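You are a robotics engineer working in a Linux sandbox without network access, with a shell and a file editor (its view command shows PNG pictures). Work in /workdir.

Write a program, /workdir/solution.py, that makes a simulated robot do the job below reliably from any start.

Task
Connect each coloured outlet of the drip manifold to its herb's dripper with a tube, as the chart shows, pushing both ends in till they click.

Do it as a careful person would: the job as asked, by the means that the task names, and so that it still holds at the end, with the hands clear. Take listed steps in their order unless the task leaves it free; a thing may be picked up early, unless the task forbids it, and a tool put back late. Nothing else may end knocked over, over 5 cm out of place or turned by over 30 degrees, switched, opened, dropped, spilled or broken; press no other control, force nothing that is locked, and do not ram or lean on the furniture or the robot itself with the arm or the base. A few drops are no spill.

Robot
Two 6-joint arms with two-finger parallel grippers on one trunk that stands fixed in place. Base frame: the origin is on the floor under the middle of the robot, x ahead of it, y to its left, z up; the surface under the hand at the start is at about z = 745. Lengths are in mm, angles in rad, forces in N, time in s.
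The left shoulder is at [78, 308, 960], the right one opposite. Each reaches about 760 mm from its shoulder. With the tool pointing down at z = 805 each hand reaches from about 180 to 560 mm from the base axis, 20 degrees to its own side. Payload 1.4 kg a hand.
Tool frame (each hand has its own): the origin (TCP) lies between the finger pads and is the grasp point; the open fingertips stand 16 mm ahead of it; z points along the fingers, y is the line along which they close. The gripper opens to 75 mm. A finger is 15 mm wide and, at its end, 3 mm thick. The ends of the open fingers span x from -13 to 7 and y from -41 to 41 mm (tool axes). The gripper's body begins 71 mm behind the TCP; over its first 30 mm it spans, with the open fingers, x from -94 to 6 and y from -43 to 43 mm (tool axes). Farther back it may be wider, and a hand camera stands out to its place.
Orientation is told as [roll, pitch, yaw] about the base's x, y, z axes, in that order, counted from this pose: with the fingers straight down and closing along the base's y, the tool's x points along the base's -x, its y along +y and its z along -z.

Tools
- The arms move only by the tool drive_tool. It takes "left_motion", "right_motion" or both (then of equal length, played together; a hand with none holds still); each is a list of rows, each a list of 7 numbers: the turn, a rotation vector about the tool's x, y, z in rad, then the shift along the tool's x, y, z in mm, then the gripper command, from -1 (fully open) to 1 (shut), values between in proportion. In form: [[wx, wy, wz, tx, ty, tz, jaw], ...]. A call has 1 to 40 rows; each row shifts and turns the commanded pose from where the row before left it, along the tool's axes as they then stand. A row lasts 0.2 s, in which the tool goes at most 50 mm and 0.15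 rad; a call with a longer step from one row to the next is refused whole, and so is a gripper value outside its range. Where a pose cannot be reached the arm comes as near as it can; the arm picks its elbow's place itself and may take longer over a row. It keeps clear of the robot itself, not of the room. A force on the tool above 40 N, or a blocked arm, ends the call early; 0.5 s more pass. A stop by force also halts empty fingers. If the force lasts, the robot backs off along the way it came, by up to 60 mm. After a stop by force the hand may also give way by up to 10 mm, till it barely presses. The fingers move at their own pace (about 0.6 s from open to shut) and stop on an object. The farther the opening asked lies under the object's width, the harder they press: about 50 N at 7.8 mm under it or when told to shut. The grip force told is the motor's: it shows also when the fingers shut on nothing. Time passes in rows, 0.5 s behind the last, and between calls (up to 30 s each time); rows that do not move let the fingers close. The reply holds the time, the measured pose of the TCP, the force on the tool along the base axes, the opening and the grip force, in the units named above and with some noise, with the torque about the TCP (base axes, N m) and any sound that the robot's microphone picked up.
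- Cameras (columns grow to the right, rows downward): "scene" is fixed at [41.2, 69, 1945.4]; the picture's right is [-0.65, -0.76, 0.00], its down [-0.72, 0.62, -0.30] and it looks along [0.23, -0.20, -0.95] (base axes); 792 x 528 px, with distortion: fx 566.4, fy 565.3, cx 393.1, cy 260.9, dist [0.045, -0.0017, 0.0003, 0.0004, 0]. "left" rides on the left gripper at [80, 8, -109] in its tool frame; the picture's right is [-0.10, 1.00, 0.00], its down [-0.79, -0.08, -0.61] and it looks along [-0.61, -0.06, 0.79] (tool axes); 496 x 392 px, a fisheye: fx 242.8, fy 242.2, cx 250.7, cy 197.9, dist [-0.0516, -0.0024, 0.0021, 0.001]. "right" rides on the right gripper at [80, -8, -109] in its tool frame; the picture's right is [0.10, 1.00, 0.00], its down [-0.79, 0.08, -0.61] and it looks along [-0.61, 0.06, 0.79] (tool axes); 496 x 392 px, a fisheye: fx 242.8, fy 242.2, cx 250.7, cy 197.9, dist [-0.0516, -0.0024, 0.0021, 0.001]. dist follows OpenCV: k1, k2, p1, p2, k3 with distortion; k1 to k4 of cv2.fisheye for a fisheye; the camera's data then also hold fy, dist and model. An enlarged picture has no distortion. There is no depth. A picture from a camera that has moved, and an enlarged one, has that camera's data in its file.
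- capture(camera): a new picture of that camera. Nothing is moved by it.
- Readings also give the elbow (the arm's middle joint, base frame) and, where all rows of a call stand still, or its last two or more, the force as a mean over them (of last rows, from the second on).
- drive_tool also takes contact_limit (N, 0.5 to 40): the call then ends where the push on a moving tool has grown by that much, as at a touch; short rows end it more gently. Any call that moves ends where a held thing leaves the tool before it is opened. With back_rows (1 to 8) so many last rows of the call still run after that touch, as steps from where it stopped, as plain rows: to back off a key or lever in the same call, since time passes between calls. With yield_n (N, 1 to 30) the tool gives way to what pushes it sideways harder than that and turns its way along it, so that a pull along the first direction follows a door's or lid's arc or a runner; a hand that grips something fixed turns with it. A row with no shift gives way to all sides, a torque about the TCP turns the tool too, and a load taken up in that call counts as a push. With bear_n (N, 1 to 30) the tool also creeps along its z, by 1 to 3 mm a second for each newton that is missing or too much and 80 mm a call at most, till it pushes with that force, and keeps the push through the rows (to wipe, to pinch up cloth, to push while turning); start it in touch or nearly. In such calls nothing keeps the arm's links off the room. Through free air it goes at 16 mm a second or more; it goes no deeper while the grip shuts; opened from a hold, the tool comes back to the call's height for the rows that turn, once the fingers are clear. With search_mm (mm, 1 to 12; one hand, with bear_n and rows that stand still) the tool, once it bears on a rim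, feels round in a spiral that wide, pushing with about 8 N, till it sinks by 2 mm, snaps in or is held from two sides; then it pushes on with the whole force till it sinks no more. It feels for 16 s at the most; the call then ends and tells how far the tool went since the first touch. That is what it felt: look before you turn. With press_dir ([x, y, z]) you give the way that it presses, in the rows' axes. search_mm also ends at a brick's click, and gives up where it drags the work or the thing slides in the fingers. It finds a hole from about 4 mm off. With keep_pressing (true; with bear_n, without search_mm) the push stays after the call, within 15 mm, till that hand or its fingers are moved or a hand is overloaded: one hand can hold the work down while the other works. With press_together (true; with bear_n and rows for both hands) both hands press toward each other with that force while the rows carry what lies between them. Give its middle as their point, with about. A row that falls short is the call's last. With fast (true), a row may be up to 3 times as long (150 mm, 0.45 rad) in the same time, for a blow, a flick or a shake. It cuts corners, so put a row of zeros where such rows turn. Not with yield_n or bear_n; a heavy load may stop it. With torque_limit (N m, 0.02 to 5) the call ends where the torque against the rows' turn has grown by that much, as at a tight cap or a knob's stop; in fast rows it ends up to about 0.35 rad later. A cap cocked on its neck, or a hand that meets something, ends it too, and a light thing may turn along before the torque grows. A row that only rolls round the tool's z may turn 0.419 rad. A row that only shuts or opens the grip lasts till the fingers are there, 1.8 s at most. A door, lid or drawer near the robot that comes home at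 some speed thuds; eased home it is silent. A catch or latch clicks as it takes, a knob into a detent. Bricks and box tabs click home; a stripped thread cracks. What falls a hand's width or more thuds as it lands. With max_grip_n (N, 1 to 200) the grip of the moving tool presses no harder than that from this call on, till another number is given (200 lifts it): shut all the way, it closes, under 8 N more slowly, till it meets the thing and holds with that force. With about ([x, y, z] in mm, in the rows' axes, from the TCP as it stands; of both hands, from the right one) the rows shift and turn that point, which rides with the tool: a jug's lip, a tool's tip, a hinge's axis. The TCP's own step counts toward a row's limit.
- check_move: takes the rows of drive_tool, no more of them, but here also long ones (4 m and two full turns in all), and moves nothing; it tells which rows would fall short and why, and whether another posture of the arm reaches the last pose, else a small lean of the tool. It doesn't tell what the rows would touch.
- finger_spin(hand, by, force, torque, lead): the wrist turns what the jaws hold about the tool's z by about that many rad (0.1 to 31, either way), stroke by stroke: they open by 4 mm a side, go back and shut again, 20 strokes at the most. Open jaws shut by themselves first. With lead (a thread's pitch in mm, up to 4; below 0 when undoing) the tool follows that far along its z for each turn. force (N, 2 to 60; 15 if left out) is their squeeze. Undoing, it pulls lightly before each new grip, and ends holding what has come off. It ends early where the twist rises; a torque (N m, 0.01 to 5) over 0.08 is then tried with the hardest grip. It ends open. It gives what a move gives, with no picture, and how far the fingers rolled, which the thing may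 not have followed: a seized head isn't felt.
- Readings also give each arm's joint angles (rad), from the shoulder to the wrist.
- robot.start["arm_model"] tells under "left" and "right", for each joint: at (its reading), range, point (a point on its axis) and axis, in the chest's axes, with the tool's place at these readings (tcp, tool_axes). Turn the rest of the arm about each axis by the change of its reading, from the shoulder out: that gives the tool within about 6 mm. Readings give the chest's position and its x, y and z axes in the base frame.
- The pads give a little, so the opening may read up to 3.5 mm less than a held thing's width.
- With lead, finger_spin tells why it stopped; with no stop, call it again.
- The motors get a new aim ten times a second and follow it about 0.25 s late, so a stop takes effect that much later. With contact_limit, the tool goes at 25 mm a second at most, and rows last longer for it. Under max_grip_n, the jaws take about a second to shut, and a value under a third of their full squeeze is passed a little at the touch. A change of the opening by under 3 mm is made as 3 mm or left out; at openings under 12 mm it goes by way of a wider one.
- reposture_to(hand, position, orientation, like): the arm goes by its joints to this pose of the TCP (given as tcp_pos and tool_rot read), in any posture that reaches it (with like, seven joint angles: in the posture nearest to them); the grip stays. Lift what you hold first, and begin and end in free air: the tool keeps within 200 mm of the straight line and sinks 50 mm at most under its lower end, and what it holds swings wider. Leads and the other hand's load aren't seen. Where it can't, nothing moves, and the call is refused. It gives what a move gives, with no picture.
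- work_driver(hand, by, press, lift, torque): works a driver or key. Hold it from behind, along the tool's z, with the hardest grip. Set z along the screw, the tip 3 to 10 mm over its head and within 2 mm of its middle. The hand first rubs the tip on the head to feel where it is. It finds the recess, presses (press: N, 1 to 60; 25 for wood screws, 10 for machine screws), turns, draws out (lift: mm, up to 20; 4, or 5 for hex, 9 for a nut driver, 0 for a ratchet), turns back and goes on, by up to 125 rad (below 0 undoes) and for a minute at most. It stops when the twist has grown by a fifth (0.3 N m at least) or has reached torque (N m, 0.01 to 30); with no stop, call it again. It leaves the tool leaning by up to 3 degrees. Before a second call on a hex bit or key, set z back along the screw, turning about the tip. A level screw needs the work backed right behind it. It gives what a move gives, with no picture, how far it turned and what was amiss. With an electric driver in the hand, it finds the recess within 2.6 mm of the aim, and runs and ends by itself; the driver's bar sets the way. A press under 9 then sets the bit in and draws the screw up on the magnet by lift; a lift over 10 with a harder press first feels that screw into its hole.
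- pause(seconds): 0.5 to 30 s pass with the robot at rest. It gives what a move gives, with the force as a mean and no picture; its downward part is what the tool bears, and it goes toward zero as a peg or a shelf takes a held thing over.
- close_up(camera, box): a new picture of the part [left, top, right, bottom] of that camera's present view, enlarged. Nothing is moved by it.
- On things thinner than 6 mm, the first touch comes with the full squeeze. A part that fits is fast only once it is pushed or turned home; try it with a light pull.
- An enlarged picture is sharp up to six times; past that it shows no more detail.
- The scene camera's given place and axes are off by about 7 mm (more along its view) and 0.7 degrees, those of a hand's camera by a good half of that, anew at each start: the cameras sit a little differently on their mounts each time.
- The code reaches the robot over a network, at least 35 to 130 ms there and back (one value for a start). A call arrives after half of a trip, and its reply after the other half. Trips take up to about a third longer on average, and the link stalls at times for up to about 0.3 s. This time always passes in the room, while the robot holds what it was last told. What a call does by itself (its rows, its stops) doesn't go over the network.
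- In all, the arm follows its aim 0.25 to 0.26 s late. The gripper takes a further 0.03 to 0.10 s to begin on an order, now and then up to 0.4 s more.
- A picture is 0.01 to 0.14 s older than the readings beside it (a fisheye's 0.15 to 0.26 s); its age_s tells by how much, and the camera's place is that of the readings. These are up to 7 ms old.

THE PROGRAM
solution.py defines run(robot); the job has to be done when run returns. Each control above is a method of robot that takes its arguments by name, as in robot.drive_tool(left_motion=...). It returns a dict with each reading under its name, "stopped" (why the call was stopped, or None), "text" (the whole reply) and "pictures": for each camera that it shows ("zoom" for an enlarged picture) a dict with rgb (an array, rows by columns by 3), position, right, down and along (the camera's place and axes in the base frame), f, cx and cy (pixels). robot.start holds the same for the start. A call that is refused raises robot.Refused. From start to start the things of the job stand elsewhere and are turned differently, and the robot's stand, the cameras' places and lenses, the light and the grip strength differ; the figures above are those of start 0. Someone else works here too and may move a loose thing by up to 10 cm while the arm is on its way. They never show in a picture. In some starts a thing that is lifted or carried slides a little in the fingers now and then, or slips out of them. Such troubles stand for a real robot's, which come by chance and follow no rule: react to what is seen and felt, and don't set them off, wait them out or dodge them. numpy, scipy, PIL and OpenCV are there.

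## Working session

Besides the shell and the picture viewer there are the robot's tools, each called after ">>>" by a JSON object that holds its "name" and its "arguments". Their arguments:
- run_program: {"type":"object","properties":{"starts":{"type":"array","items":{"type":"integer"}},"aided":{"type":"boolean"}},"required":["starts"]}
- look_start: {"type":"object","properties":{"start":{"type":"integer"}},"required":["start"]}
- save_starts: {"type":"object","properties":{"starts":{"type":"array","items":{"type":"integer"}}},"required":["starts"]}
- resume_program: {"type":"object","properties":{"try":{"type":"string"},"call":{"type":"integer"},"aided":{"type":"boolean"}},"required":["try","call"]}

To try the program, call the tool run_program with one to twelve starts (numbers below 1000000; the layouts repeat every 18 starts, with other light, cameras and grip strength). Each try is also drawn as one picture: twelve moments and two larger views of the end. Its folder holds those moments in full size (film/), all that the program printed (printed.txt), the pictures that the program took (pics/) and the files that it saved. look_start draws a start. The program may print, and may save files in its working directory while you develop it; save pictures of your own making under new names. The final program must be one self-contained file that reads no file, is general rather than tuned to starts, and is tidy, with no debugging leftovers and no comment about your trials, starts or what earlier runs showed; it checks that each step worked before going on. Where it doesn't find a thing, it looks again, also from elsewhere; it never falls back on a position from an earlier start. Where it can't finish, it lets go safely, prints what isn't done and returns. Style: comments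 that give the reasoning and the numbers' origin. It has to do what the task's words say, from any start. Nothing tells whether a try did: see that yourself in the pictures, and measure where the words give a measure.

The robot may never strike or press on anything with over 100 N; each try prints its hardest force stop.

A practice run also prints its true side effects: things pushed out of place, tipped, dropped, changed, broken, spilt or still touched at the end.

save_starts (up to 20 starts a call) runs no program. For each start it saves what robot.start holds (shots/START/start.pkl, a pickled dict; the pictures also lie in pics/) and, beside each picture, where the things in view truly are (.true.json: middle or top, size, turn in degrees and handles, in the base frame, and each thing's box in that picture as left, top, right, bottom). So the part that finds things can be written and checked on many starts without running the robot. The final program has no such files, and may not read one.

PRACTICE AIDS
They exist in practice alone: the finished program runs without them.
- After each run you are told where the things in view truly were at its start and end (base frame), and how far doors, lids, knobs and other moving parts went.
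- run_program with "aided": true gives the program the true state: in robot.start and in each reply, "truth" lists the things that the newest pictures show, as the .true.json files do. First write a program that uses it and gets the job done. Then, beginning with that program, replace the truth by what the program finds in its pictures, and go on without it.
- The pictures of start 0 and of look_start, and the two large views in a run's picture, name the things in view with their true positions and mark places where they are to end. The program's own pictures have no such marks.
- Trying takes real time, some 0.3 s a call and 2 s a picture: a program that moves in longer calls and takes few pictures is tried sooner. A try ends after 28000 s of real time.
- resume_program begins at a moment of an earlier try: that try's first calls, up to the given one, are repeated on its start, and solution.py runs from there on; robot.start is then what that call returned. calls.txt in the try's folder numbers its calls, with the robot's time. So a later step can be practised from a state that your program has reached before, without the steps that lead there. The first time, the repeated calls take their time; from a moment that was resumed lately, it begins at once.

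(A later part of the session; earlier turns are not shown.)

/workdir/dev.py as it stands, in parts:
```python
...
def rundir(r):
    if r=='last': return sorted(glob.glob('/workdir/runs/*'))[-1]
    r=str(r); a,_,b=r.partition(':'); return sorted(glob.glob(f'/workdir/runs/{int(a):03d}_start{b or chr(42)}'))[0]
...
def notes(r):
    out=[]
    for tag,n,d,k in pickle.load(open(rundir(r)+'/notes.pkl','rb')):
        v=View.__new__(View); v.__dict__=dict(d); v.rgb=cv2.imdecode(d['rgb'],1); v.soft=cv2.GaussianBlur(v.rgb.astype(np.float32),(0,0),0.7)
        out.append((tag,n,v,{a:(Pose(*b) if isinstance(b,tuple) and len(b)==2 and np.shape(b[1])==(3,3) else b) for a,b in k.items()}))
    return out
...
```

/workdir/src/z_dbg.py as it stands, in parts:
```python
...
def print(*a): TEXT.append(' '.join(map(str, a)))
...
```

View /workdir/runs/030_start2/film.png

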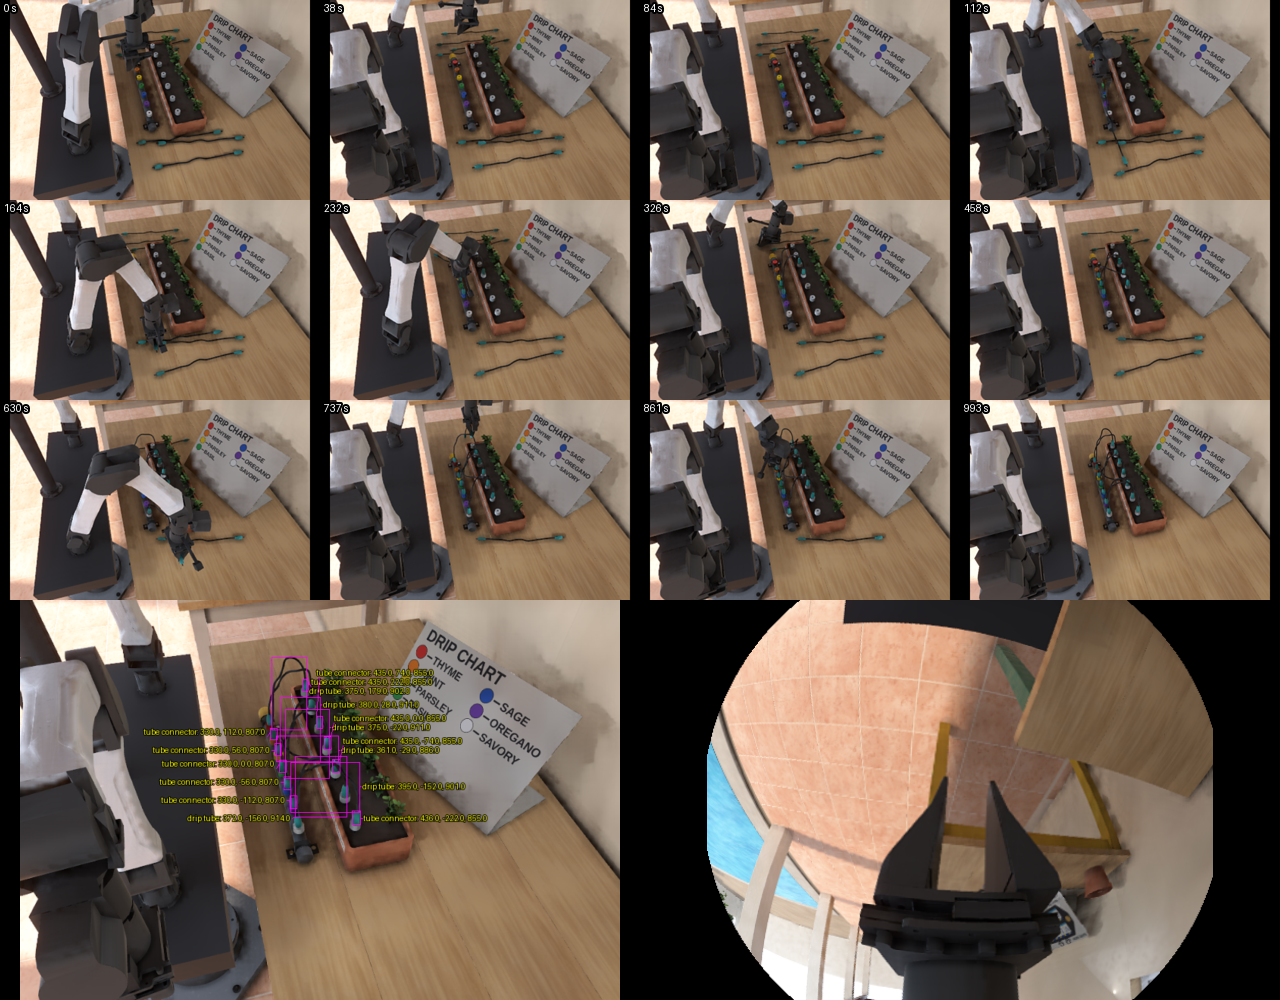

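```bash
cd /workdir && cat src/e_conn.py
```

```text
# ---------------------------------------------------------------- tube connectors

# A connector's own frame has its origin in the middle of the teal body's front face and z along the spigot.
BODY_RADIUS, BODY_STRAIGHT, BODY_LENGTH, TAIL_RADIUS = 6.85, 22.7, 30.7, 4.1
SPIGOT_RADIUS, SPIGOT_LENGTH, TIP_RADIUS = 2.15, 10., 1.3
TIP, TAIL = np.array([[0, 0, SPIGOT_LENGTH], [0, 0, -BODY_LENGTH]])


def tealness(rgb):
    """0 to 1. Green and blue are about equal and red is well under them; leaves and the outlets fail one or both."""
    r, g, b = rgb[..., 0], rgb[..., 1], rgb[..., 2]
    return np.clip(((np.minimum(g, b) - r - 0.7 * np.abs(g - b)) / (np.maximum(g, b) + 12) - 0.06) / 0.22, 0, 1)


def coolness(rgb):
    """0 to 1, for teal that mirrors warm surroundings too: a hue from 140 to 205 degrees with some saturation."""
    r, g, b = rgb[..., 0], rgb[..., 1], rgb[..., 2]
    lead = np.minimum(1.3 * (b - r) - 0.3 * (g - r), 2. * (g - r) - (b - r))
    return np.clip((np.minimum(2 * lead, np.maximum(g, b) - r) / (np.maximum(g, b) + 12) - 0.03) / 0.14, 0, 1)


def teal_inside(inner, outer):
    """Gate for the body's edge. Its rim may be just greener than the table, and nearly black between the fingers."""
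    green = lambda rgb: (rgb[..., 1] - rgb[..., 0]) / (rgb.max(-1) + 12)
    greener = np.clip((green(inner) - green(outer) - 0.05) / 0.15, 0, 1) * (green(inner) > -0.02)
    shaded = dark_inside(inner, outer) * np.clip((70 - inner.max(-1)) / 25, 0, 1)
    return np.max([np.clip(coolness(inner) / 0.6, 0, 1), 0.8 * greener, 0.8 * shaded], 0) * (1 - 0.9 * tealness(outer))


def dark_inside(inner, outer):
    return np.clip((outer.max(-1) / (inner.max(-1) + 8) - 1.1) / 0.4, 0, 1)


def is_faceted(back):
    """The body's middle is a prism, a little wider than its round ends and of varying width."""
    return (back > 3.2) & (back < 19.8)


def silhouette(eye, face, axis):
    """Points on the outline of the teal body with their outward normals; face and axis may be stacks of guesses.

    Also gives how far behind the face each point lies.
    """
    face, axis = face[..., None, :], axis[..., None, :]
    ray = unit(face - 12 * axis - eye)
    side = unit(np.cross(ray, axis))
    ahead = np.cross(side, ray)
    slant = (ahead * axis).sum(-1, keepdims=True)
    taper = np.arctan2(BODY_RADIUS - TAIL_RADIUS, BODY_LENGTH - BODY_STRAIGHT)
    cone = np.arccos(np.clip(-np.sin(taper) / slant, -1, 1))
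    squash = np.sqrt(np.maximum(1 - slant ** 2, 0.02))
    arc = lambda round_ring: np.arctan2(np.sin(round_ring) * squash, np.cos(round_ring))
    tail = np.arctan2(np.sin(cone), np.cos(cone) * squash)
    along = lambda values: np.reshape(values, (-1, 1)) + 0 * slant
    share = np.linspace(0.15, 0.85, 4)
    parts = [(arc(along(np.linspace(5, 80, 8) * DEG)), along(np.zeros(8))),
             (along(np.full(10, np.pi / 2)), along(np.linspace(1, BODY_STRAIGHT - 1, 10))),
             (cone + 0 * along(share), along(BODY_STRAIGHT + share * (BODY_LENGTH - BODY_STRAIGHT))),
             (arc(tail + (np.pi - tail) * along([0.1, 0.25])), along([BODY_LENGTH] * 2))]
    angle, back = (np.concatenate(x + x, -2) for x in zip(*parts))
    angle = angle * np.repeat([1., -1.], angle.shape[-2] // 2)[:, None]
    normals = np.cos(angle) * ahead + np.sin(angle) * side
    radius = np.interp(back, [BODY_STRAIGHT, BODY_LENGTH], [BODY_RADIUS, TAIL_RADIUS]) + 0.35 * is_faceted(back)
    radial = unit(normals - (normals * axis).sum(-1, keepdims=True) * axis)
    return face - back * axis + radius * radial, normals, back[..., 0]


def connector_outline(hidden=None, with_tip=True):
    def outline(view, pose):
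        points, normals, back = silhouette(view.position, pose.t, pose.z)
        ray = unit(pose.t - view.position)
        grazing = -0.4 < ray @ pose.z < 0      # the face then mirrors its surroundings and shows two rims
        weights = np.where(is_faceted(back) | (grazing & (back == 0)), 0.3, 1.)
        if hidden:
            weights = weights * ~hidden(view, points + normals)
        side = unit(cross(ray, pose.z))
        ahead = cross(side, ray)
        clear = BODY_RADIUS * max(0., ray @ pose.z) / (ahead @ pose.z) + 1      # the body hides the spigot's root
        along = np.r_[np.tile([5.5, 6.5, 7.5], 2), [SPIGOT_LENGTH] * 3]
        out = np.array([side] * 3 + [-side] * 3 + [ahead] * 3)
        end = TIP_RADIUS * unit(ahead - (ahead @ pose.z) * pose.z) + np.outer([-0.4, 0, 0.4], side)
        spigot = pose.t + along[:, None] * pose.z + np.vstack([SPIGOT_RADIUS * out[:6], end])
        return [(points, np.cross(ray, normals), weights, teal_inside),
                (spigot, np.cross(ray, out), 1. * (along > clear) * (with_tip | (along < SPIGOT_LENGTH)), dark_inside)]
    return outline


def turned_rightly(view, connector):
    """From -1 to 1. Tipped toward the camera or away, the outline is the same; but only then does the dark spigot
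    cover a part of the teal."""
    toward = unit(view.position - connector.t) @ connector.z
    point = connector([0, 0, 0.5 * BODY_RADIUS * abs(toward) / np.sqrt(1.001 - toward ** 2)])
    return float(np.clip(toward / 0.3, -1, 1) * (1 - 2 * tealness(view.sample(view.project(point)))))


def tip_fits(view, connector):
    """From 0 to 1: the dark spigot ends where it should. Its length tells the tilt better than the body does."""
    ray = unit(connector.t - view.position)
    ahead = unit(connector.z - (connector.z @ ray) * ray)
    return float(dark_inside(*view.sample(view.project(connector(TIP) + np.outer([-1., 2.], ahead)))))


def teal_match(view, teal, face, axis, margin, hidden=None):
    """For stacks of guesses: how teal the picture is just inside the outline and not just outside (at best 1)."""
    points, normals, _ = silhouette(view.position, face, axis)
    step = view.sample(view.project(points - margin * normals), teal) - view.sample(view.project(points + margin * normals), teal)
    weight = ~hidden(view, points + normals) if hidden else np.ones(step.shape)
    return (step * weight).sum(-1) / np.maximum(weight.sum(-1), 20)


def placed(face, axis):
    return Pose(face, turn_onto(-UP, axis) @ np.diag([-1., 1., -1.]))


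def middle_of(connector):
    return connector([0, 0, -BODY_LENGTH / 2])


def tilt_of(connector):
    return angle_between(connector.z, -UP)


def resting_height(axis):
    """Height of the front face's middle over the table for a connector that leans on its spigot or lies flat."""
    down = np.clip(-axis[..., 2], 0, 1)
    level = np.sqrt(1 - down ** 2)
    return np.maximum(BODY_RADIUS * level, SPIGOT_LENGTH * down + TIP_RADIUS * level)


def tube_behind(view, face, axis):
    """How much darker the picture is where the tube should leave than beyond the spigot's tip (-1 to 1)."""
    side = unit(np.cross(face - view.position, axis))

    def darkest(distances):
        line = face[..., None, :] + distances[:, None] * axis[..., None, :]
        strip = [view.sample(view.project(line + k * side[..., None, :])).max(-1) for k in (-2, 0, 2)]
        return np.min(strip, 0).mean(-1)

    behind, beyond = darkest(np.linspace(-52, -38, 4)), darkest(np.linspace(15, 24, 4))
    return (beyond - behind) / (beyond + behind + 10)


def teal_spots(view):
    """Pixels in the middle of teal patches about as big as a connector near the table; larger patches are split."""
    count, labels, stats, _ = cv2.connectedComponentsWithStats((tealness(view.soft) > 0.3).astype(np.uint8))
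    spots = []
    for k in np.flatnonzero(stats[1:, cv2.CC_STAT_AREA] >= 6) + 1:
        pixels = np.argwhere(labels == k)[:, ::-1].astype(float)
        point = view.on_level(pixels.mean(0), TABLE + 10)[0]
        if not (0 < point[0] < 900 and abs(point[1]) < 900):
            continue
        size = len(pixels) / view.pixels_per_mm(point) ** 2 / (2 * BODY_RADIUS * BODY_LENGTH)
        if 0.15 < size < 6:
            spots.append(pixels.mean(0))
        if 1.4 < size < 6:
            for direction in np.linalg.svd(pixels - pixels.mean(0), full_matrices=False)[2]:
                half = (pixels - pixels.mean(0)) @ direction > 0
                spots += [pixels[half].mean(0), pixels[~half].mean(0)]
    return spots


def directions(tilts, step):
    return np.array([np.sin(t) * heading(a) - np.cos(t) * UP for t in tilts for a in np.arange(0, 360, step) * DEG])


def cover_of(view, faces, axes, hidden=None):
    """For stacks of guesses: how well each explains the teal and the dark tube behind it (at best about 1)."""
    scale = view.pixels_per_mm(faces[0])
    teal = cv2.GaussianBlur(np.maximum(tealness(view.soft), 0.7 * coolness(view.soft)), (0, 0), max(0.5, 0.8 * scale))
    return teal_match(view, teal, faces, axes, max(2., 1.3 / scale), hidden) + 0.3 * tube_behind(view, faces, axes)


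def best_cover(view, middles, axes):
    faces = middles + 0.47 * BODY_LENGTH * axes
    merit = cover_of(view, faces, axes)
    best = merit.argmax()
    return placed(faces[best], axes[best]), float(merit[best])


def overlap(view, a, b):
    """The share of the smaller of two connectors' outlines that lies within the other's."""
    hulls = [cv2.convexHull(view.project(silhouette(view.position, c.t, c.z)[0]).astype(np.float32)) for c in (a, b)]
    return cv2.intersectConvexConvex(*hulls)[0] / (min(map(cv2.contourArea, hulls)) + 1e-6)


def connector_on_table(view, spot, tilts=range(20, 91, 10)):
    """The connector at a teal patch, given that it lies on the table or leans on it with its spigot."""
    axes = directions(np.array(tilts) * DEG, 10)
    heights = TABLE + resting_height(axes) - 0.47 * BODY_LENGTH * axes[:, 2]
    return best_cover(view, view.on_level(np.tile(spot, (len(axes), 1)), heights[:, None]), axes)


def connectors_aloft(view, spot):
    """Guesses at several distances for a connector that rests on something else or hangs on its tube."""
    axes = directions(np.arange(0, 136, 15) * DEG, 15)
    lowest = view.on_level(spot, TABLE + 10)[0]
    guesses = [best_cover(view, np.tile(lowest + share * (view.position - lowest), (len(axes), 1)), axes)
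               for share in np.arange(0, 0.6, 0.1)]
    return [guess for guess, _ in sorted(guesses, key=lambda guess: -guess[1])[:3]]


def is_on_table(connector):
    return abs(connector.t[2] - TABLE - resting_height(connector.z)) < 6 and connector.z[2] < 0.2


def lowered(view, connector):
    """From afar, its size tells a connector's distance to some percent only; near the table, that tells it better."""
    excess, ray = connector.t[2] - TABLE - resting_height(connector.z), connector.t - view.position
    return Pose(connector.t - ray * excess / ray[2], connector.R) if excess < 12 else connector


def refine_resting(view, connector, hidden, aloft=False):
    """Edge fit of a connector outside the hand. A picture tells its distance poorly, so on the table the height of
    its resting point is kept near: the tip's if it leans on that, else the middle's."""
    leaning = connector.z[2] < -0.15
    pivot = connector(TIP) if leaning else middle_of(connector)
    level = unit(cross(UP, connector.z))
    firmness = spread([8, 8, 1.5], 20)
    firmness[3:, 3:] += np.outer(level, level) / ((15 if leaning else 4) * DEG) ** 2
    reaches = np.maximum(np.array([4., 3., 2., 1.2, 0.7, 0.5]) * view.pixels_per_mm(pivot), 1.5)
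    return fit_edges([view], connector_outline(hidden), connector, pivot, spread(20, 25) if aloft else firmness, reaches)[:2]


def fits_in(view, hidden, guesses=()):
    """Edge fits, each with its merit, of these guesses and of all teal patches in an enlarged picture."""
    def fit(guess, aloft):
        found, quality = refine_resting(view, guess, hidden, aloft)
        cover = cover_of(view, found.t[None], found.z[None], hidden)[0]
        likely = 0.05 * (tilt_of(found) > 80 * DEG) - 0.1 * aloft
        return found, (quality + cover) / 2 + likely + 0.1 * turned_rightly(view, found) + 0.15 * (tip_fits(view, found) - 1)

    fits = [fit(guess, not is_on_table(guess)) for guess in guesses]
    for spot in teal_spots(view):
        fits += [fit(connector_on_table(view, spot, tilts)[0], False) for tilts in ([90], [50, 60, 70], [20, 30, 40])]
        if max(merit for _, merit in fits[-3:]) < 0.6:
            fits += [fit(guess, True) for guess in connectors_aloft(view, spot)]
    return fits


def distinct(view, fits, known=()):
    """The best of these fits that cover neither one another nor the known connectors."""
    found = []
    for connector, _ in sorted(fits, key=lambda fit: -fit[1]):
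        if all(overlap(view, connector, other) < 0.4 for other in [*known, *found]):
            found.append(connector)
    return found


PINCH = np.array([-1., 0., 8.])      # middle of the pads' hold in tool axes: a lightly held connector turns about it
OVERHANG = 16.5                      # from there to the connector's face, so that the face clears the fingertips


def held_as(slant, overhang=OVERHANG):
    """A held connector in tool axes; slant is the angle from the tool's z to the spigot, toward the camera."""
    axis = np.array([np.sin(slant), 0, np.cos(slant)])
    return placed(PINCH + overhang * axis, axis)


def slant_of(held):
    return float(np.arctan2(held.z[0], held.z[2]))


def overhang_of(held):
    return float((held.t - PINCH) @ held.z)


def search_held(view, tool, hidden):
    """For each range of slants, the way of sitting between the pads in which the connector covers the teal best."""
    slant, overhang, aside = (x.ravel() for x in np.meshgrid(np.arange(0, 130, 6) * DEG, np.arange(6, 25, 2.), [-3, 0, 3]))
    axes = np.c_[np.sin(slant), 0 * slant, np.cos(slant)]
    faces = PINCH + overhang[:, None] * axes + aside[:, None] * np.cross(EY, axes)
    teal = cv2.GaussianBlur(coolness(view.soft), (0, 0), 0.8 * view.pixels_per_mm(tool.t))
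    merit = teal_match(view, teal, tool(faces), axes @ tool.R.T, 1.5, hidden)
    best = [(merit - (np.abs(slant / DEG - middle) > 10)).argmax() for middle in range(10, 120, 18)]
    return [placed(faces[i], axes[i]) for i in best]


def refine_held(view, tool, guesses, hidden, with_tip):
    """Edge fit of the connector between the pads, from several guesses of which the first is the likeliest.

    Returns it in tool axes, with its fit.
    """
    axes = np.kron(np.eye(2), tool.R)
    firmness = axes @ spread([2.5, 1., 2.5], [1.5, 12, 1.5]) @ axes.T      # the pads leave it free in their plane only
    reaches = np.array([2.5, 1.5, 0.8, 0.5, 0.35]) * view.pixels_per_mm(tool.t)
    outline = connector_outline(hidden, with_tip)
    fits = [fit_edges([view], outline, tool @ guess, tool(PINCH), firmness, reaches)[:2] for guess in guesses]
    surprise = lambda c: angle_between(c.z, tool.R @ guesses[0].z) / 4
    best, quality = max(fits, key=lambda fit: fit[1] + 0.1 * turned_rightly(view, fit[0]) - surprise(fit[0]))
    return tool.inverse() @ best, quality
```

```bash
cd /workdir && cut -c1-220 runs/030_start0/dbg.txt | head -220
```

```text
rig [ 292. -186.  745.] 2.2530449481354804
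loose [(-79, 334, 7, 7), (-30, 432, 7, 14), (21, 296, 7, 17), (28, 403, 7, 8)]
loose [(-80, 334, 6, 7), (-31, 432, 6, 14), (19, 295, 6, 17), (26, 403, 6, 8), (-1, -293, 6, 4), (-5, -421, 6, -2), (0, -356, 6, 8)]
TUBE (4, 10) left 4 -100 35 71.1
  grasp [ 0.  0. 76.] 34.0
  rest q 0.90 tilt 94 az -174 [ 37.4 403.5   5.4] ([318.0, 202.0, 752.0], -85.0, 90)
  grasp [ 0.  0. 76.] 34.0
  rest q 0.85 tilt 96 az -174 [ 37.1 403.6   5.6] ([318.0, 202.0, 752.0], -85.0, 90)
  rest q 0.77 tilt 94 az -174 [ 37.7 404.6   5.5] ([318.0, 202.0, 752.0], -85.0, 90)
  miss -0.2 [-0.1  1.1 -0.4] [-1.6  0.2  0.7]
  held slant 72.1 lat 0.2 face [14.1 -0.  17.8] over 17.4 q 0.67 tilt 92.0 w 13.0 ([317.0, 201.0, 787.0], -86.0, 90)
  lay az -100 yaw -100 slant 32
  lower out 300 height 340 far [ -36.5 -229.   269.5]
  held slant 68.4 lat -0.1 face [13.6 -0.9 19.2] over 17.7 q 0.78 tilt 30.7 w 13.0 ([274.0, -281.0, 825.0], 171.0, 34)
     socket q 0.99 [0.  0.3 1.4] tip [19.3 -0.5  8.7]
  pivot push 3.0 short 0.6 dz -0.2 give 4.9 [ 0.4 -3.8  0.4] (5.6, 0.1)
  pivot push 3.1 short 2.5 dz 1.1 give 4.9 [-0.3 -2.6 -1.3] (6.5, 0.0)
  pivot push 3.6 short 0.6 dz 0.7 give 4.9 [-0.7 -2.6 -0.3] (6.0, 0.1)
  held slant 23.1 lat -0.1 face [ 6.2 -0.6 26.1] over 19.5 q 0.80 tilt 17.1 w 12.7 ([279.0, -266.0, 822.0], 176.0, 16)
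     socket q 0.89 [-0.3  0.8  1.6] tip [16.4  1.   5.3]
  AGAIN a pose is out of reach 62
  held slant 23.2 lat -0.1 face [ 5.9 -0.9 25.9] over 19.2 q 0.85 tilt 17.2 w 12.7 ([280.0, -265.0, 865.0], 176.0, 16)
  lay az -100 yaw -70 slant 32
  lower out 280 height 340 far [ -86.6 -238.6  269.5]
  held slant 23.1 lat -0.4 face [ 5.5 -1.6 26.7] over 19.7 q 0.85 tilt 14.4 w 12.7 ([285.0, -267.0, 824.0], -153.0, 13)
     socket q 0.93 [-0.2 -0.   1.8] tip [18.   1.3  6.5]
  AGAIN a pose is out of reach 73
  held slant 23.6 lat -0.2 face [ 5.7 -1.4 27.2] over 20.3 q 0.90 tilt 13.9 w 12.7 ([285.0, -266.0, 863.0], -153.0, 13)
  lay az -100 yaw -100 slant 32
  lower out 280 height 340 far [ -35.7 -235.7  269.6]
  held slant 23.3 lat -0.1 face [ 6.  -1.9 27.5] over 20.6 q 0.84 tilt 14.3 w 12.7 ([276.0, -269.0, 825.0], 177.0, 13)
     socket q 0.92 [0.2 0.9 0.4] tip [19.8 -1.3  7.5]
  AGAIN a pose is out of reach 84
TROUBLE a pose is out of reach 85
  lower out 340 height 340 far [241.1 350.6 269.6]
loose [(20, 295, 6, 17), (-79, 330, 6, 7), (-30, 431, 6, 14), (27, 355, 6, 107), (-3, -421, 6, -2), (-1, -292, 6, 4), (1, -355, 6, 8)]
TUBE (4, 10) right 4 -95 106 190.9
  grasp [-15.  14.  92.] 23.0
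  rest q 1.13 tilt 91 az -177 [  10.3 -293.3    6.2] ([289.0, -492.0, 752.0], -88.0, 90)
  grasp [-15.  14.  84.] 23.0
  rest q 1.09 tilt 91 az -176 [  11.  -293.1    6.2] ([289.0, -492.0, 752.0], -88.0, 90)
  rest q 1.10 tilt 92 az -176 [  11.6 -292.3    4.4] ([289.0, -492.0, 752.0], -88.0, 90)
  miss -0.7 [-0.8  0.3  1.7] [-1.6  0.4  3.3]
  held slant 82.1 lat 0.1 face [16.2  0.4 18.3] over 18.4 q 0.71 tilt 92.6 w 13.0 ([288.0, -489.0, 784.0], -102.0, 92)
  lay az -95 yaw -75 slant 8
  lower out 300 height 340 far [ -64.3 -231.6  269.6]
  held slant 81.1 lat -0.3 face [15.1 -0.  20.9] over 17.9 q 0.85 tilt 39.2 w 12.7 ([286.0, -282.0, 828.0], -173.0, 41)
     socket q 0.93 [-0.4 -0.3 -0.1] tip [18.9  0.8 13.4]
  pivot push 3.0 short -0.7 dz -0.0 give 3.2 [ 0.2 -2.8  0.5] (0.1, 3.6)
  pivot push 2.8 short 1.2 dz 0.9 give 3.3 [-0.1 -2.6  1.4] (0.0, 3.4)
  held slant 26.7 lat 0.7 face [ 8.  -0.3 27.7] over 21.6 q 0.81 tilt 14.5 w 12.7 ([283.0, -267.0, 822.0], -175.0, 14)
     socket q 0.91 [-0.9 -1.6  0. ] tip [16.   0.7  6.1]
  pivot push 3.0 short -2.7 dz -0.5 give 3.8 [ 0.2 -1.6 -1.3] (0.1, 3.7)
  pivot push 2.3 short -0.3 dz -0.8 give 3.8 [-0.2 -2.5 -1.1] (0.1, 4.1)
  held slant 3.2 lat -0.2 face [ 1.2 -0.3 28.6] over 20.7 q 0.93 tilt 17.1 w 13.0 ([276.0, -267.0, 823.0], -178.0, 15)
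     socket q 0.97 [ 1.3 -1.8 -0.6] tip [13.5 -6.3  8.1]
  held slant 2.6 lat 0.3 face [ 1.3  0.1 27.5] over 19.6 q 0.90 tilt 0.7 w 13.0 ([282.0, -257.0, 822.0], -178.0, 3)
     socket q 0.81 [ 2.1 -2.3 -1.4] tip [-1.1  1.5  8.4]
  held slant 2.3 lat 0.3 face [ 1.3  0.1 27.5] over 19.5 q 0.90 tilt 0.4 w 13.0 ([280.0, -257.0, 813.0], -178.0, 4)
     socket q 0.88 [ 2.  -2.8 -2. ] tip [-1.5 -0.1 -0.6]
  entry side 0.0 up 0.5 along -2.8 theta 32 ([280.0, -257.0, 813.0], -178.0, 4)
  press 15.0 [-1.2  0.3 11.4] ([280.0, -257.0, 812.0], -178.0, 4)
     # 147 ['heard=snap']
  press 22.0 [-0.8 -0.1 17.1] ([280.0, -257.0, 807.0], -178.0, 4)
  held slant 2.2 lat 0.1 face [ 0.5  0.  27.3] over 19.3 q 0.93 tilt 0.3 w 13.0 ([280.0, -257.0, 807.0], -178.0, 4)
     socket q 0.83 [ 2.  -2.7 -1.3] tip [-1.6 -0.2 -6.2]
  plugged 4 n=149
  candidates [(0.1, -7, -320, 6), (4.9, 1, -355, 6)]
 E2 right 155 landed 264 -90 59 -93 cost 0.8798052414159192
  grasp [ 0. 14. 60.] 34.0
  rest q 1.03 tilt 62 az -93 [  -5.8 -310.5    9. ] ([273.0, -510.0, 756.0], 177.0, 60)
  grasp [ 0. 14. 68.] 34.0
  rest q 1.01 tilt 61 az -93 [  -6.6 -311.4   10.3] ([273.0, -510.0, 756.0], 177.0, 60)
  rest q 1.01 tilt 61 az -93 [  -6.8 -310.7    9.9] ([273.0, -510.0, 756.0], 177.0, 60)
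  miss -0.2 [-0.2 -1.2 -0.8] [-0.4  0.1  0.8]
  held slant 68.2 lat 0.7 face [15.2  1.5 13.5] over 17.1 q 0.84 tilt 61.2 w 13.0 ([272.0, -512.0, 793.0], 164.0, 61)
  bring yaw -80 slant 20 need 173 [0. 0. 0.]
  held slant 53.9 lat 0.5 face [13.   0.6 19. ] over 17.8 q 0.66 tilt 25.5 w 13.0 ([385.0, -229.0, 876.0], 13.0, 40)
     socket q 0.96 [-0.2 -1.3 -2. ] tip [24.7 -2.9  9.9]
  pivot push 3.0 short -13.5 dz -0.5 give 4.7 [-0.6 -0.9 -0.9] (0.1, 6.0)
  pivot push 0.1 short -0.1 dz 0.7 give 4.7 [-3.  -2.9 -0.2] (0.1, 5.7)
  held slant 21.3 lat -0.8 face [ 4.5 -0.9 23. ] over 15.9 q 0.42 tilt 1.6 w 13.0 ([385.0, -202.0, 878.0], 13.0, 49)
     socket q 0.90 [ 0.5 -3.  -2. ] tip [ 8.7 -0.8 10. ]
  held slant 70.1 lat -0.4 face [14.8  0.1 13.7] over 16.8 q 0.76 tilt 49.0 w 13.0 ([385.0, -196.0, 876.0], 13.0, 48)
     socket q 0.93 [ 0.2 -1.4 -2.3] tip [-17.4   1.5  16.2]
  AGAIN a pose is out of reach 180
  held slant 68.2 lat 1.2 face [12.5  0.9 16.4] over 15.6 q 0.40 tilt 47.1 w 13.0 ([385.0, -195.0, 915.0], 13.0, 48)
  bring yaw 120 slant 20 need 201 [0. 0. 0.]
  held slant 80.5 lat 1.3 face [18.9  1.   3.9] over 19.0 q 0.40 tilt 52.5 w 13.0 ([375.0, -179.0, 878.0], -147.0, 42)
     socket q 0.99 [-2.9  0.5 -1.5] tip [ 3.4 -2.1 25.2]
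  pivot push 3.0 short -4.9 dz -3.0 give 4.5 [-4.8  2.7 -1.1] (0.1, 3.6)
  pivot push 1.9 short 4.7 dz 0.8 give 4.4 [-0.1  2.1  0.8] (0.1, 4.0)
  pivot push 3.0 short 2.0 dz 0.9 give 4.4 [-1.3  2.3  0.6] (0.0, 4.3)
  pivot push 3.4 short 0.2 dz 0.4 give 4.5 [0.4 3.  1.1] (0.2, 3.5)
  held slant 18.5 lat 0.7 face [ 4.3  1.1 22.6] over 15.6 q 0.56 tilt 16.6 w 12.7 ([382.0, -195.0, 874.0], -145.0, 24)
     socket q 0.98 [-3.2  1.8 -0.8] tip [13.3  0.3  9.6]
  held slant 11.9 lat -0.6 face [ 3.1  1.5 23.5] over 16.0 q 0.77 tilt 6.6 w 12.7 ([386.0, -202.0, 873.0], -144.0, 8)
     socket q 0.94 [-3.   2.6 -2. ] tip [ 1.6 -0.5  6.5]
  held slant 9.1 lat -0.1 face [ 3.9  1.1 21.1] over 13.7 q 0.89 tilt 2.8 w 12.7 ([385.0, -200.0, 862.0], -144.0, 1)
     socket q 0.79 [-2.7  2.7 -3. ] tip [-0.5  0.1 -2. ]
  entry side 0.2 up 0.9 along 1.7 theta 41 ([385.0, -200.0, 862.0], -144.0, 1)
  press 15.0 [ 0.4  0.1 11.4] ([385.0, -200.0, 860.0], -144.0, 2)
     # 206 ['heard=snap']
  press 22.0 [ 0.2 -1.6 19.5] ([385.0, -200.0, 855.0], -144.0, 1)
  held slant 9.1 lat 0.1 face [ 3.8  1.2 21.6] over 14.1 q 0.89 tilt 2.3 w 12.7 ([385.0, -200.0, 855.0], -144.0, 1)
     socket q 0.81 [-3.   2.  -3.2] tip [-0.5  0.1 -9.1]
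  plugged 10 n=208
TUBE (3, 9) right 9 145 211 325.8
  grasp [ 0.  0. 76.] 34.0
  rest q 0.94 tilt 92 az -173 [-68.3 331.6   7.8] ([213.0, 129.0, 752.0], -85.0, 90)
  grasp [ 0.  0. 76.] 34.0
  rest q 0.83 tilt 94 az -173 [-68.3 331.2   9.3] ([213.0, 129.0, 752.0], -85.0, 90)
  rest q 0.81 tilt 93 az -173 [-69.3 332.2   5.9] ([213.0, 129.0, 752.0], -85.0, 90)
  miss 0.5 [-0.5 -0.6  4.3] [1.1 0.2 2.8]
  held slant 80.3 lat 0.4 face [15.9  0.6 14.1] over 17.7 q 0.56 tilt 98.3 w 13.0 ([212.0, 130.0, 781.0], -85.0, 90)
  lay az 145 yaw 125 slant 20
  lower out 200 height 340 far [ 18.2  99.1 269.6]
  held slant 62.5 lat -1.2 face [14.3  1.3 17.6] over 18.0 q 0.30 tilt 28.7 w 13.0 ([369.0, -100.0, 874.0], 32.0, 41)
  AGAIN the connector is not in the hand 228
  held slant 72.4 lat -0.2 face [15.5  1.6 18. ] over 18.8 q 0.79 tilt 38.5 w 13.0 ([370.0, -100.0, 911.0], 32.0, 41)
  lay az 145 yaw 135 slant 8
  lower out 200 height 480 far [ 35.6 116.  269.6]
  held slant 76.5 lat -0.6 face [15.6  1.5 16.8] over 18.2 q 0.33 tilt 44.4 w 13.0 ([368.0, -104.0, 876.0], 42.0, 43)
     socket q 0.98 [-2.7 -0.3 -0.8] tip [14.8 -2.9 16.9]
  pivot push 3.0 short -2.2 dz 1.4 give 4.8 [-2.   1.  -0.3] (0.1, 4.3)
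  pivot push 2.5 short 0.7 dz 2.3 give 4.9 [-3.1  1.4  0.1] (0.1, 3.3)
  held slant 12.6 lat 0.0 face [ 4.3  0.9 26.7] over 19.4 q 0.60 tilt 18.3 w 12.7 ([380.0, -119.0, 871.0], 35.0, 17)
     socket q 0.99 [-3.9  1.6 -0.6] tip [13.4 -1.9  7.9]
  held slant 10.1 lat 0.1 face [ 4.   0.9 26. ] over 18.6 q 0.74 tilt 2.4 w 12.7 ([384.0, -125.0, 872.0], 35.0, 1)
     socket q 0.89 [-3.1  2.6 -1.7] tip [-0.   0.1  9. ]
  held slant 9.4 lat 0.3 face [ 4.7  1.  24.7] over 17.4 q 0.78 tilt 0.5 w 12.7 ([384.0, -125.0, 861.0], 35.0, 4)
     socket q 0.77 [-2.7  1.5 -2.7] tip [-1.9 -0.2 -0.5]
  entry side 0.0 up 0.7 along -2.2 theta 38 ([384.0, -125.0, 861.0], 35.0, 4)
  press 15.0 [ 0.5 -1.1 13.6] ([384.0, -125.0, 859.0], 35.0, 4)
     # 254 ['heard=snap']
  press 22.0 [ 1.2 -0.8 17.6] ([384.0, -125.0, 856.0], 34.0, 4)
  held slant 9.2 lat 0.3 face [ 4.7  0.9 24.4] over 17.1 q 0.79 tilt 0.6 w 12.7 ([384.0, -125.0, 856.0], 35.0, 4)
     socket q 0.80 [-2.9  1.3 -2.2] tip [-2.2 -0.2 -5.2]
  plugged 9 n=256
  candidates [(4.1, 285, 353, 6), (3.8, 21, 298, 6), (7.1, 28, 360, 6), (0.1, -54, 238, 8), (5.9, 350, 389, 6)]
 E2 right 264 landed 228 136 40 143 cost 3.600712746474164
  grasp [-15. -14.  44.] 34.0
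  rest q 0.63 tilt 21 az 118 [-46.3 235.7  18.5] ([232.0, 32.0, 760.0], 48.0, 42)
  grasp [-30.   0.  28.] 23.0
  rest q -0.28 tilt 21 az 118 [-46.3 235.7  18.5] ([227.0, 36.0, 760.0], 48.0, 46)
TROUBLE the connector is not where it was seen 268
  candidates [(4.1, 286, 352, 6), (7.1, 30, 360, 6), (3.8, 23, 297, 6), (0.1, -58, 243, 8), (5.4, 349, 387, 6), (4.3, -10, 441, 8)]
 E2 right 277 landed 235 136 46 141 cost 3.0054138241619617
  grasp [-15.   0.  52.] 23.0
  rest q 0.67 tilt 17 az 35 [-47.3 235.4  18.7] ([227.0, 36.0, 760.0], 48.0, 46)
  grasp [45. 14. 36.] 34.0
  rest q -0.21 tilt 26 az 102 [-34.6 235.3  16.5] ([227.0, 36.0, 760.0], 48.0, 46)
TROUBLE the connector is not where it was seen 281
  candidates [(4.1, 286, 352, 6), (7.1, 29, 360, 6), (3.8, 22, 297, 6), (0.1, -59, 242, 8), (5.8, 349, 388, 6), (4.6, -20, 441, 7)]
 E2 right 290 landed 235 136 46 141 cost 2.8368661396807537
  grasp [-15.   0.  52.] 23.0
  rest q 0.15 tilt 31 az 131 [-55.  239.   18.9] ([227.0, 36.0, 760.0], 48.0, 46)
TROUBLE the connector is not where it was seen 292
  candidates [(4.1, 286, 352, 6), (3.8, 22, 297, 6), (7.1, 29, 359, 6), (0.1, -58, 243, 8), (5.9, 350, 387, 6)]
 E2 right 301 landed 235 136 46 140 cost 2.9851327970945762
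RELAY right (np.float64(5.852618862381166), 3, np.float64(1.8325957145940461)) 301
  rest q 0.81 tilt 2 az 77 [104.6  72.9 113.9] ([384.0, -126.0, 856.0], 35.0, 3)
  rest q 0.87 tilt 4 az 91 [104.8  71.9 114.2] ([384.0, -126.0, 856.0], 35.0, 3)
  rest q 0.82 tilt 2 az 68 [104.2  74.6 111.2] ([384.0, -126.0, 856.0], 35.0, 3)
     # 311 ['heard=pop']
  held slant 20.9 lat -0.3 face [ 4.6  1.5 24.5] over 17.4 q 0.73 tilt 0.8 w 13.0 ([384.0, -126.0, 891.0], 35.0, 3)
  lay az 105 yaw 105 slant 20
  lower out 280 height 480 far [-43.3 189.2 269.6]
  held slant 22.0 lat 0.3 face [ 5.5  1.7 24.5] over 17.7 q 0.86 tilt 2.2 w 13.0 ([276.0, -185.0, 831.0], 34.0, 3)
     socket q 0.70 [-1.   0.8 -0.7] tip [15.8  0.6 13.3]
  held slant 22.7 lat -0.3 face [ 5.5  1.1 24.6] over 17.8 q 0.76 tilt 0.8 w 13.0 ([279.0, -200.0, 825.0], 34.0, 1)
     socket q 0.95 [-0.7  0.8 -0.7] tip [1.1 0.8 6.8]
  held slant 22.5 lat 0.4 face [ 5.8  1.5 24.1] over 17.4 q 0.67 tilt 0.7 w 13.0 ([279.0, -203.0, 817.0], 34.0, 0)
     socket q 0.79 [-1.3  1.1 -0.9] tip [-2.3  1.6 -0.9]
  entry side 1.8 up 1.0 along -2.4 theta 50 ([279.0, -203.0, 817.0], 34.0, 0)
  held slant 24.4 lat -1.3 face [ 6.9  1.2 21.9] over 15.9 q 0.64 tilt 3.5 w 13.0 ([285.0, -197.0, 817.0], 34.0, 2)
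     socket q 0.89 [-1.2 -0.3 -1. ] tip [ 0.6 -6.9  0.7]
  entry side -6.9 up 3.5 along -0.7 theta 49 ([285.0, -197.0, 817.0], 34.0, 2)
  held slant 22.6 lat 0.3 face [ 5.4  1.6 24.4] over 17.6 q 0.73 tilt 2.4 w 13.0 ([280.0, -201.0, 813.0], 34.0, 2)
     socket q 0.81 [-0.8 -0.1 -0.8] tip [ 1.5  0.4 -5. ]
  entry side 0.2 up 0.2 along -0.0 theta 52 ([280.0, -201.0, 813.0], 34.0, 2)
  press 15.0 [ 0.7  0.  13.3] ([280.0, -200.0, 812.0], 34.0, 1)
     # 334 ['heard=snap']
  press 22.0 [-0.3  0.2 17. ] ([280.0, -200.0, 807.0], 34.0, 0)
  held slant 22.6 lat 0.1 face [ 5.5  1.3 24.6] over 17.8 q 0.73 tilt 2.5 w 13.0 ([280.0, -201.0, 807.0], 34.0, 2)
     socket q 0.82 [-1.   0.2 -0.7] tip [  1.8   0.3 -11. ]
  plugged 3 n=336
  candidates [(6.2, 20, 297, 7), (0.2, -79, 247, 6), (3.8, 21, 372, 8)]
 E2 left 343 landed 259 109 61 103 cost 1.0765431073881064
  grasp [15.  0. 68.] 23.0
     # 344 ["left hand out of reach, approached as far as the arm can=row 3 (row 3: the arm would meet the robot's body; short by 14.0 mm and 0.07 rad)"]
TROUBLE the arm fell short 344
  candidates [(0.2, -79, 247, 6), (6.2, 20, 297, 6), (3.7, 20, 370, 8)]
 E2 left 351 landed 259 109 61 102 cost 1.0568157009839734
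  grasp [15.  0. 68.] 23.0
     # 352 ["left hand out of reach, approached as far as the arm can=row 3 (row 3: the arm would meet the robot's body; short by 13.0 mm and 0.052 rad)"]
TROUBLE the arm fell short 352
```

```bash
cd /workdir && cat dev.py sn2.py && python - <<'E'
exec(open('dev.py').read())
N=notes(rundir('30:0'))
print([(i,n[0],n[1]) for i,n in enumerate(N) if 155<n[1]<300])
E
```

```text
import sys,glob,json,pickle,time,os
for _f in sorted(glob.glob('/workdir/src/[a-y]_*.py')): exec(compile(open(_f).read(),_f,'exec'))
np.set_printoptions(precision=2, suppress=True, linewidth=170)
from mont import mont
def start(s): return pickle.load(open(f'/workdir/shots/{s}/start.pkl','rb'))
def rundir(r):
    if r=='last': return sorted(glob.glob('/workdir/runs/*'))[-1]
    r=str(r); a,_,b=r.partition(':'); return sorted(glob.glob(f'/workdir/runs/{int(a):03d}_start{b or chr(42)}'))[0]
def loadpic(f):
    c=json.load(open(f[:-4]+'.json'))
    for k in ('position','right','down','along','dist'):
        if k in c: c[k]=np.array(c[k],float)
    c['rgb']=np.array(Image.open(f).convert('RGB')); return c
def pic(r,n,cam=''): return loadpic(glob.glob(f'{rundir(r)}/pics/{n:03d}_{cam}*.png')[0])
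def truth(s):
    C={}
    for f in glob.glob(f'/workdir/shots/{s}/pics/*.true.json'):
        for t in json.load(open(f))['things']:
            if t['name']=='tube connector': C[tuple(t['centre'])]=t['yaw']
    return C
def log(r): return pickle.load(open(rundir(r)+'/log.pkl','rb'))
def rpy2R(r): return Rotation.from_euler('xyz', r).as_matrix() @ np.diag([-1.,1,-1])
def draw(v, things, s=2):
    im = cv2.resize(v.rgb, None, fx=s, fy=s, interpolation=cv2.INTER_CUBIC)
    for X, col in things:
        for u in v.project(X).reshape(-1,2):
            if np.all(np.abs(u)<3000): cv2.circle(im, (int(round((u[0] + .5) * s * 4 - 2)), int(round((u[1] + .5) * s * 4 - 2))), 4, col, -1, cv2.LINE_AA, 2)
    return im
def notes(r):
    out=[]
    for tag,n,d,k in pickle.load(open(rundir(r)+'/notes.pkl','rb')):
        v=View.__new__(View); v.__dict__=dict(d); v.rgb=cv2.imdecode(d['rgb'],1); v.soft=cv2.GaussianBlur(v.rgb.astype(np.float32),(0,0),0.7)
        out.append((tag,n,v,{a:(Pose(*b) if isinstance(b,tuple) and len(b)==2 and np.shape(b[1])==(3,3) else b) for a,b in k.items()}))
    return out
def show_note(nt,s=1):
    tag,n,v,k=nt; th=[]
    if k.get('conn') is not None: th+=[(g[0][g[2]>0],(255,0,255)) for g in connector_outline()(v,k['conn'])]+[(k['conn']([[0,0,10]]),(255,255,0))]
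    for c in k.get('conns',[]): th+=[(g[0][g[2]>0],(255,0,255)) for g in connector_outline()(v,Pose(*c))]
    if k.get('rig') is not None: X=rig_outline(range(14))(v,k['rig'])[0][0]; th.append((X[v.shows(X)],(0,255,0)))
    if k.get('tool') is not None: th.append((k['tool']([[5,sg*k.get('w',13)/2,z] for sg in(-1,1) for z in(16,8,0)]),(255,128,0)))
    im=draw(v,th,s); cv2.putText(im,f'{n} {tag}',(4,22),0,0.8,(255,255,0),2); return im
# python sn2.py COLS WIDTH run:start/sel,sel ...
exec(open('/workdir/dev.py').read())
ims=[]
for a in sys.argv[3:]:
    r,_,sel=a.partition('/'); sel=[s for s in sel.split(',') if s]
    def want(nt):
        for s in sel:
            if s.isdigit():
                if nt[1]==int(s): return True
            elif s[0].isdigit() and '-' in s:
                a,b=map(int,s.split('-'))
                if a<=nt[1]<=b: return True
            elif s==nt[0]: return True
        return not sel
    ims+=[show_note(n) for n in notes(r) if want(n)]
mont(ims,'/workdir/v/a.png',int(sys.argv[1]),int(sys.argv[2]))Traceback (most recent call last):
  File "<stdin>", line 2, in <module>
  File "<string>", line 31, in notes
  File "<string>", line 8, in rundir
ValueError: invalid literal for int() with base 10: '/workdir/runs/030_start0'
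```

```bash
cd /workdir && python - <<'E'
exec(open('dev.py').read())
N=notes('30:0')
print([(n[0],n[1]) for i,n in enumerate(N) if 155<n[1]<300])
E
python sn2.py 4 380 30:0/169-180,190-193,228,240-245,265-268,278-281,292
```

```text
[('rest', 157), ('rest', 159), ('rest', 162), ('held', 165), ('scene', 168), ('rig', 169), ('both', 170), ('both', 178), ('both', 180), ('scene', 181), ('held', 184), ('scene', 187), ('rig', 188), ('both', 189), ('both', 199), ('both', 201), ('both', 204), ('both', 208), ('scene', 211), ('rest', 213), ('rest', 215), ('rest', 218), ('held', 221), ('scene', 226), ('rig', 227), ('held', 228), ('scene', 229), ('held', 232), ('scene', 237), ('rig', 238), ('both', 239), ('both', 247), ('both', 249), ('both', 252), ('both', 256), ('zone', 260), ('zoom', 261), ('zoom', 262), ('zoom', 263), ('zoom', 264), ('rest', 266), ('rest', 268), ('scene', 269), ('zone', 273), ('zoom', 274), ('zoom', 275), ('zoom', 276), ('zoom', 277), ('rest', 279), ('rest', 281), ('scene', 282), ('zone', 286), ('zoom', 287), ('zoom', 288), ('zoom', 289), ('zoom', 290), ('rest', 292), ('scene', 293), ('zone', 297), ('zoom', 298), ('zoom', 299)]
```

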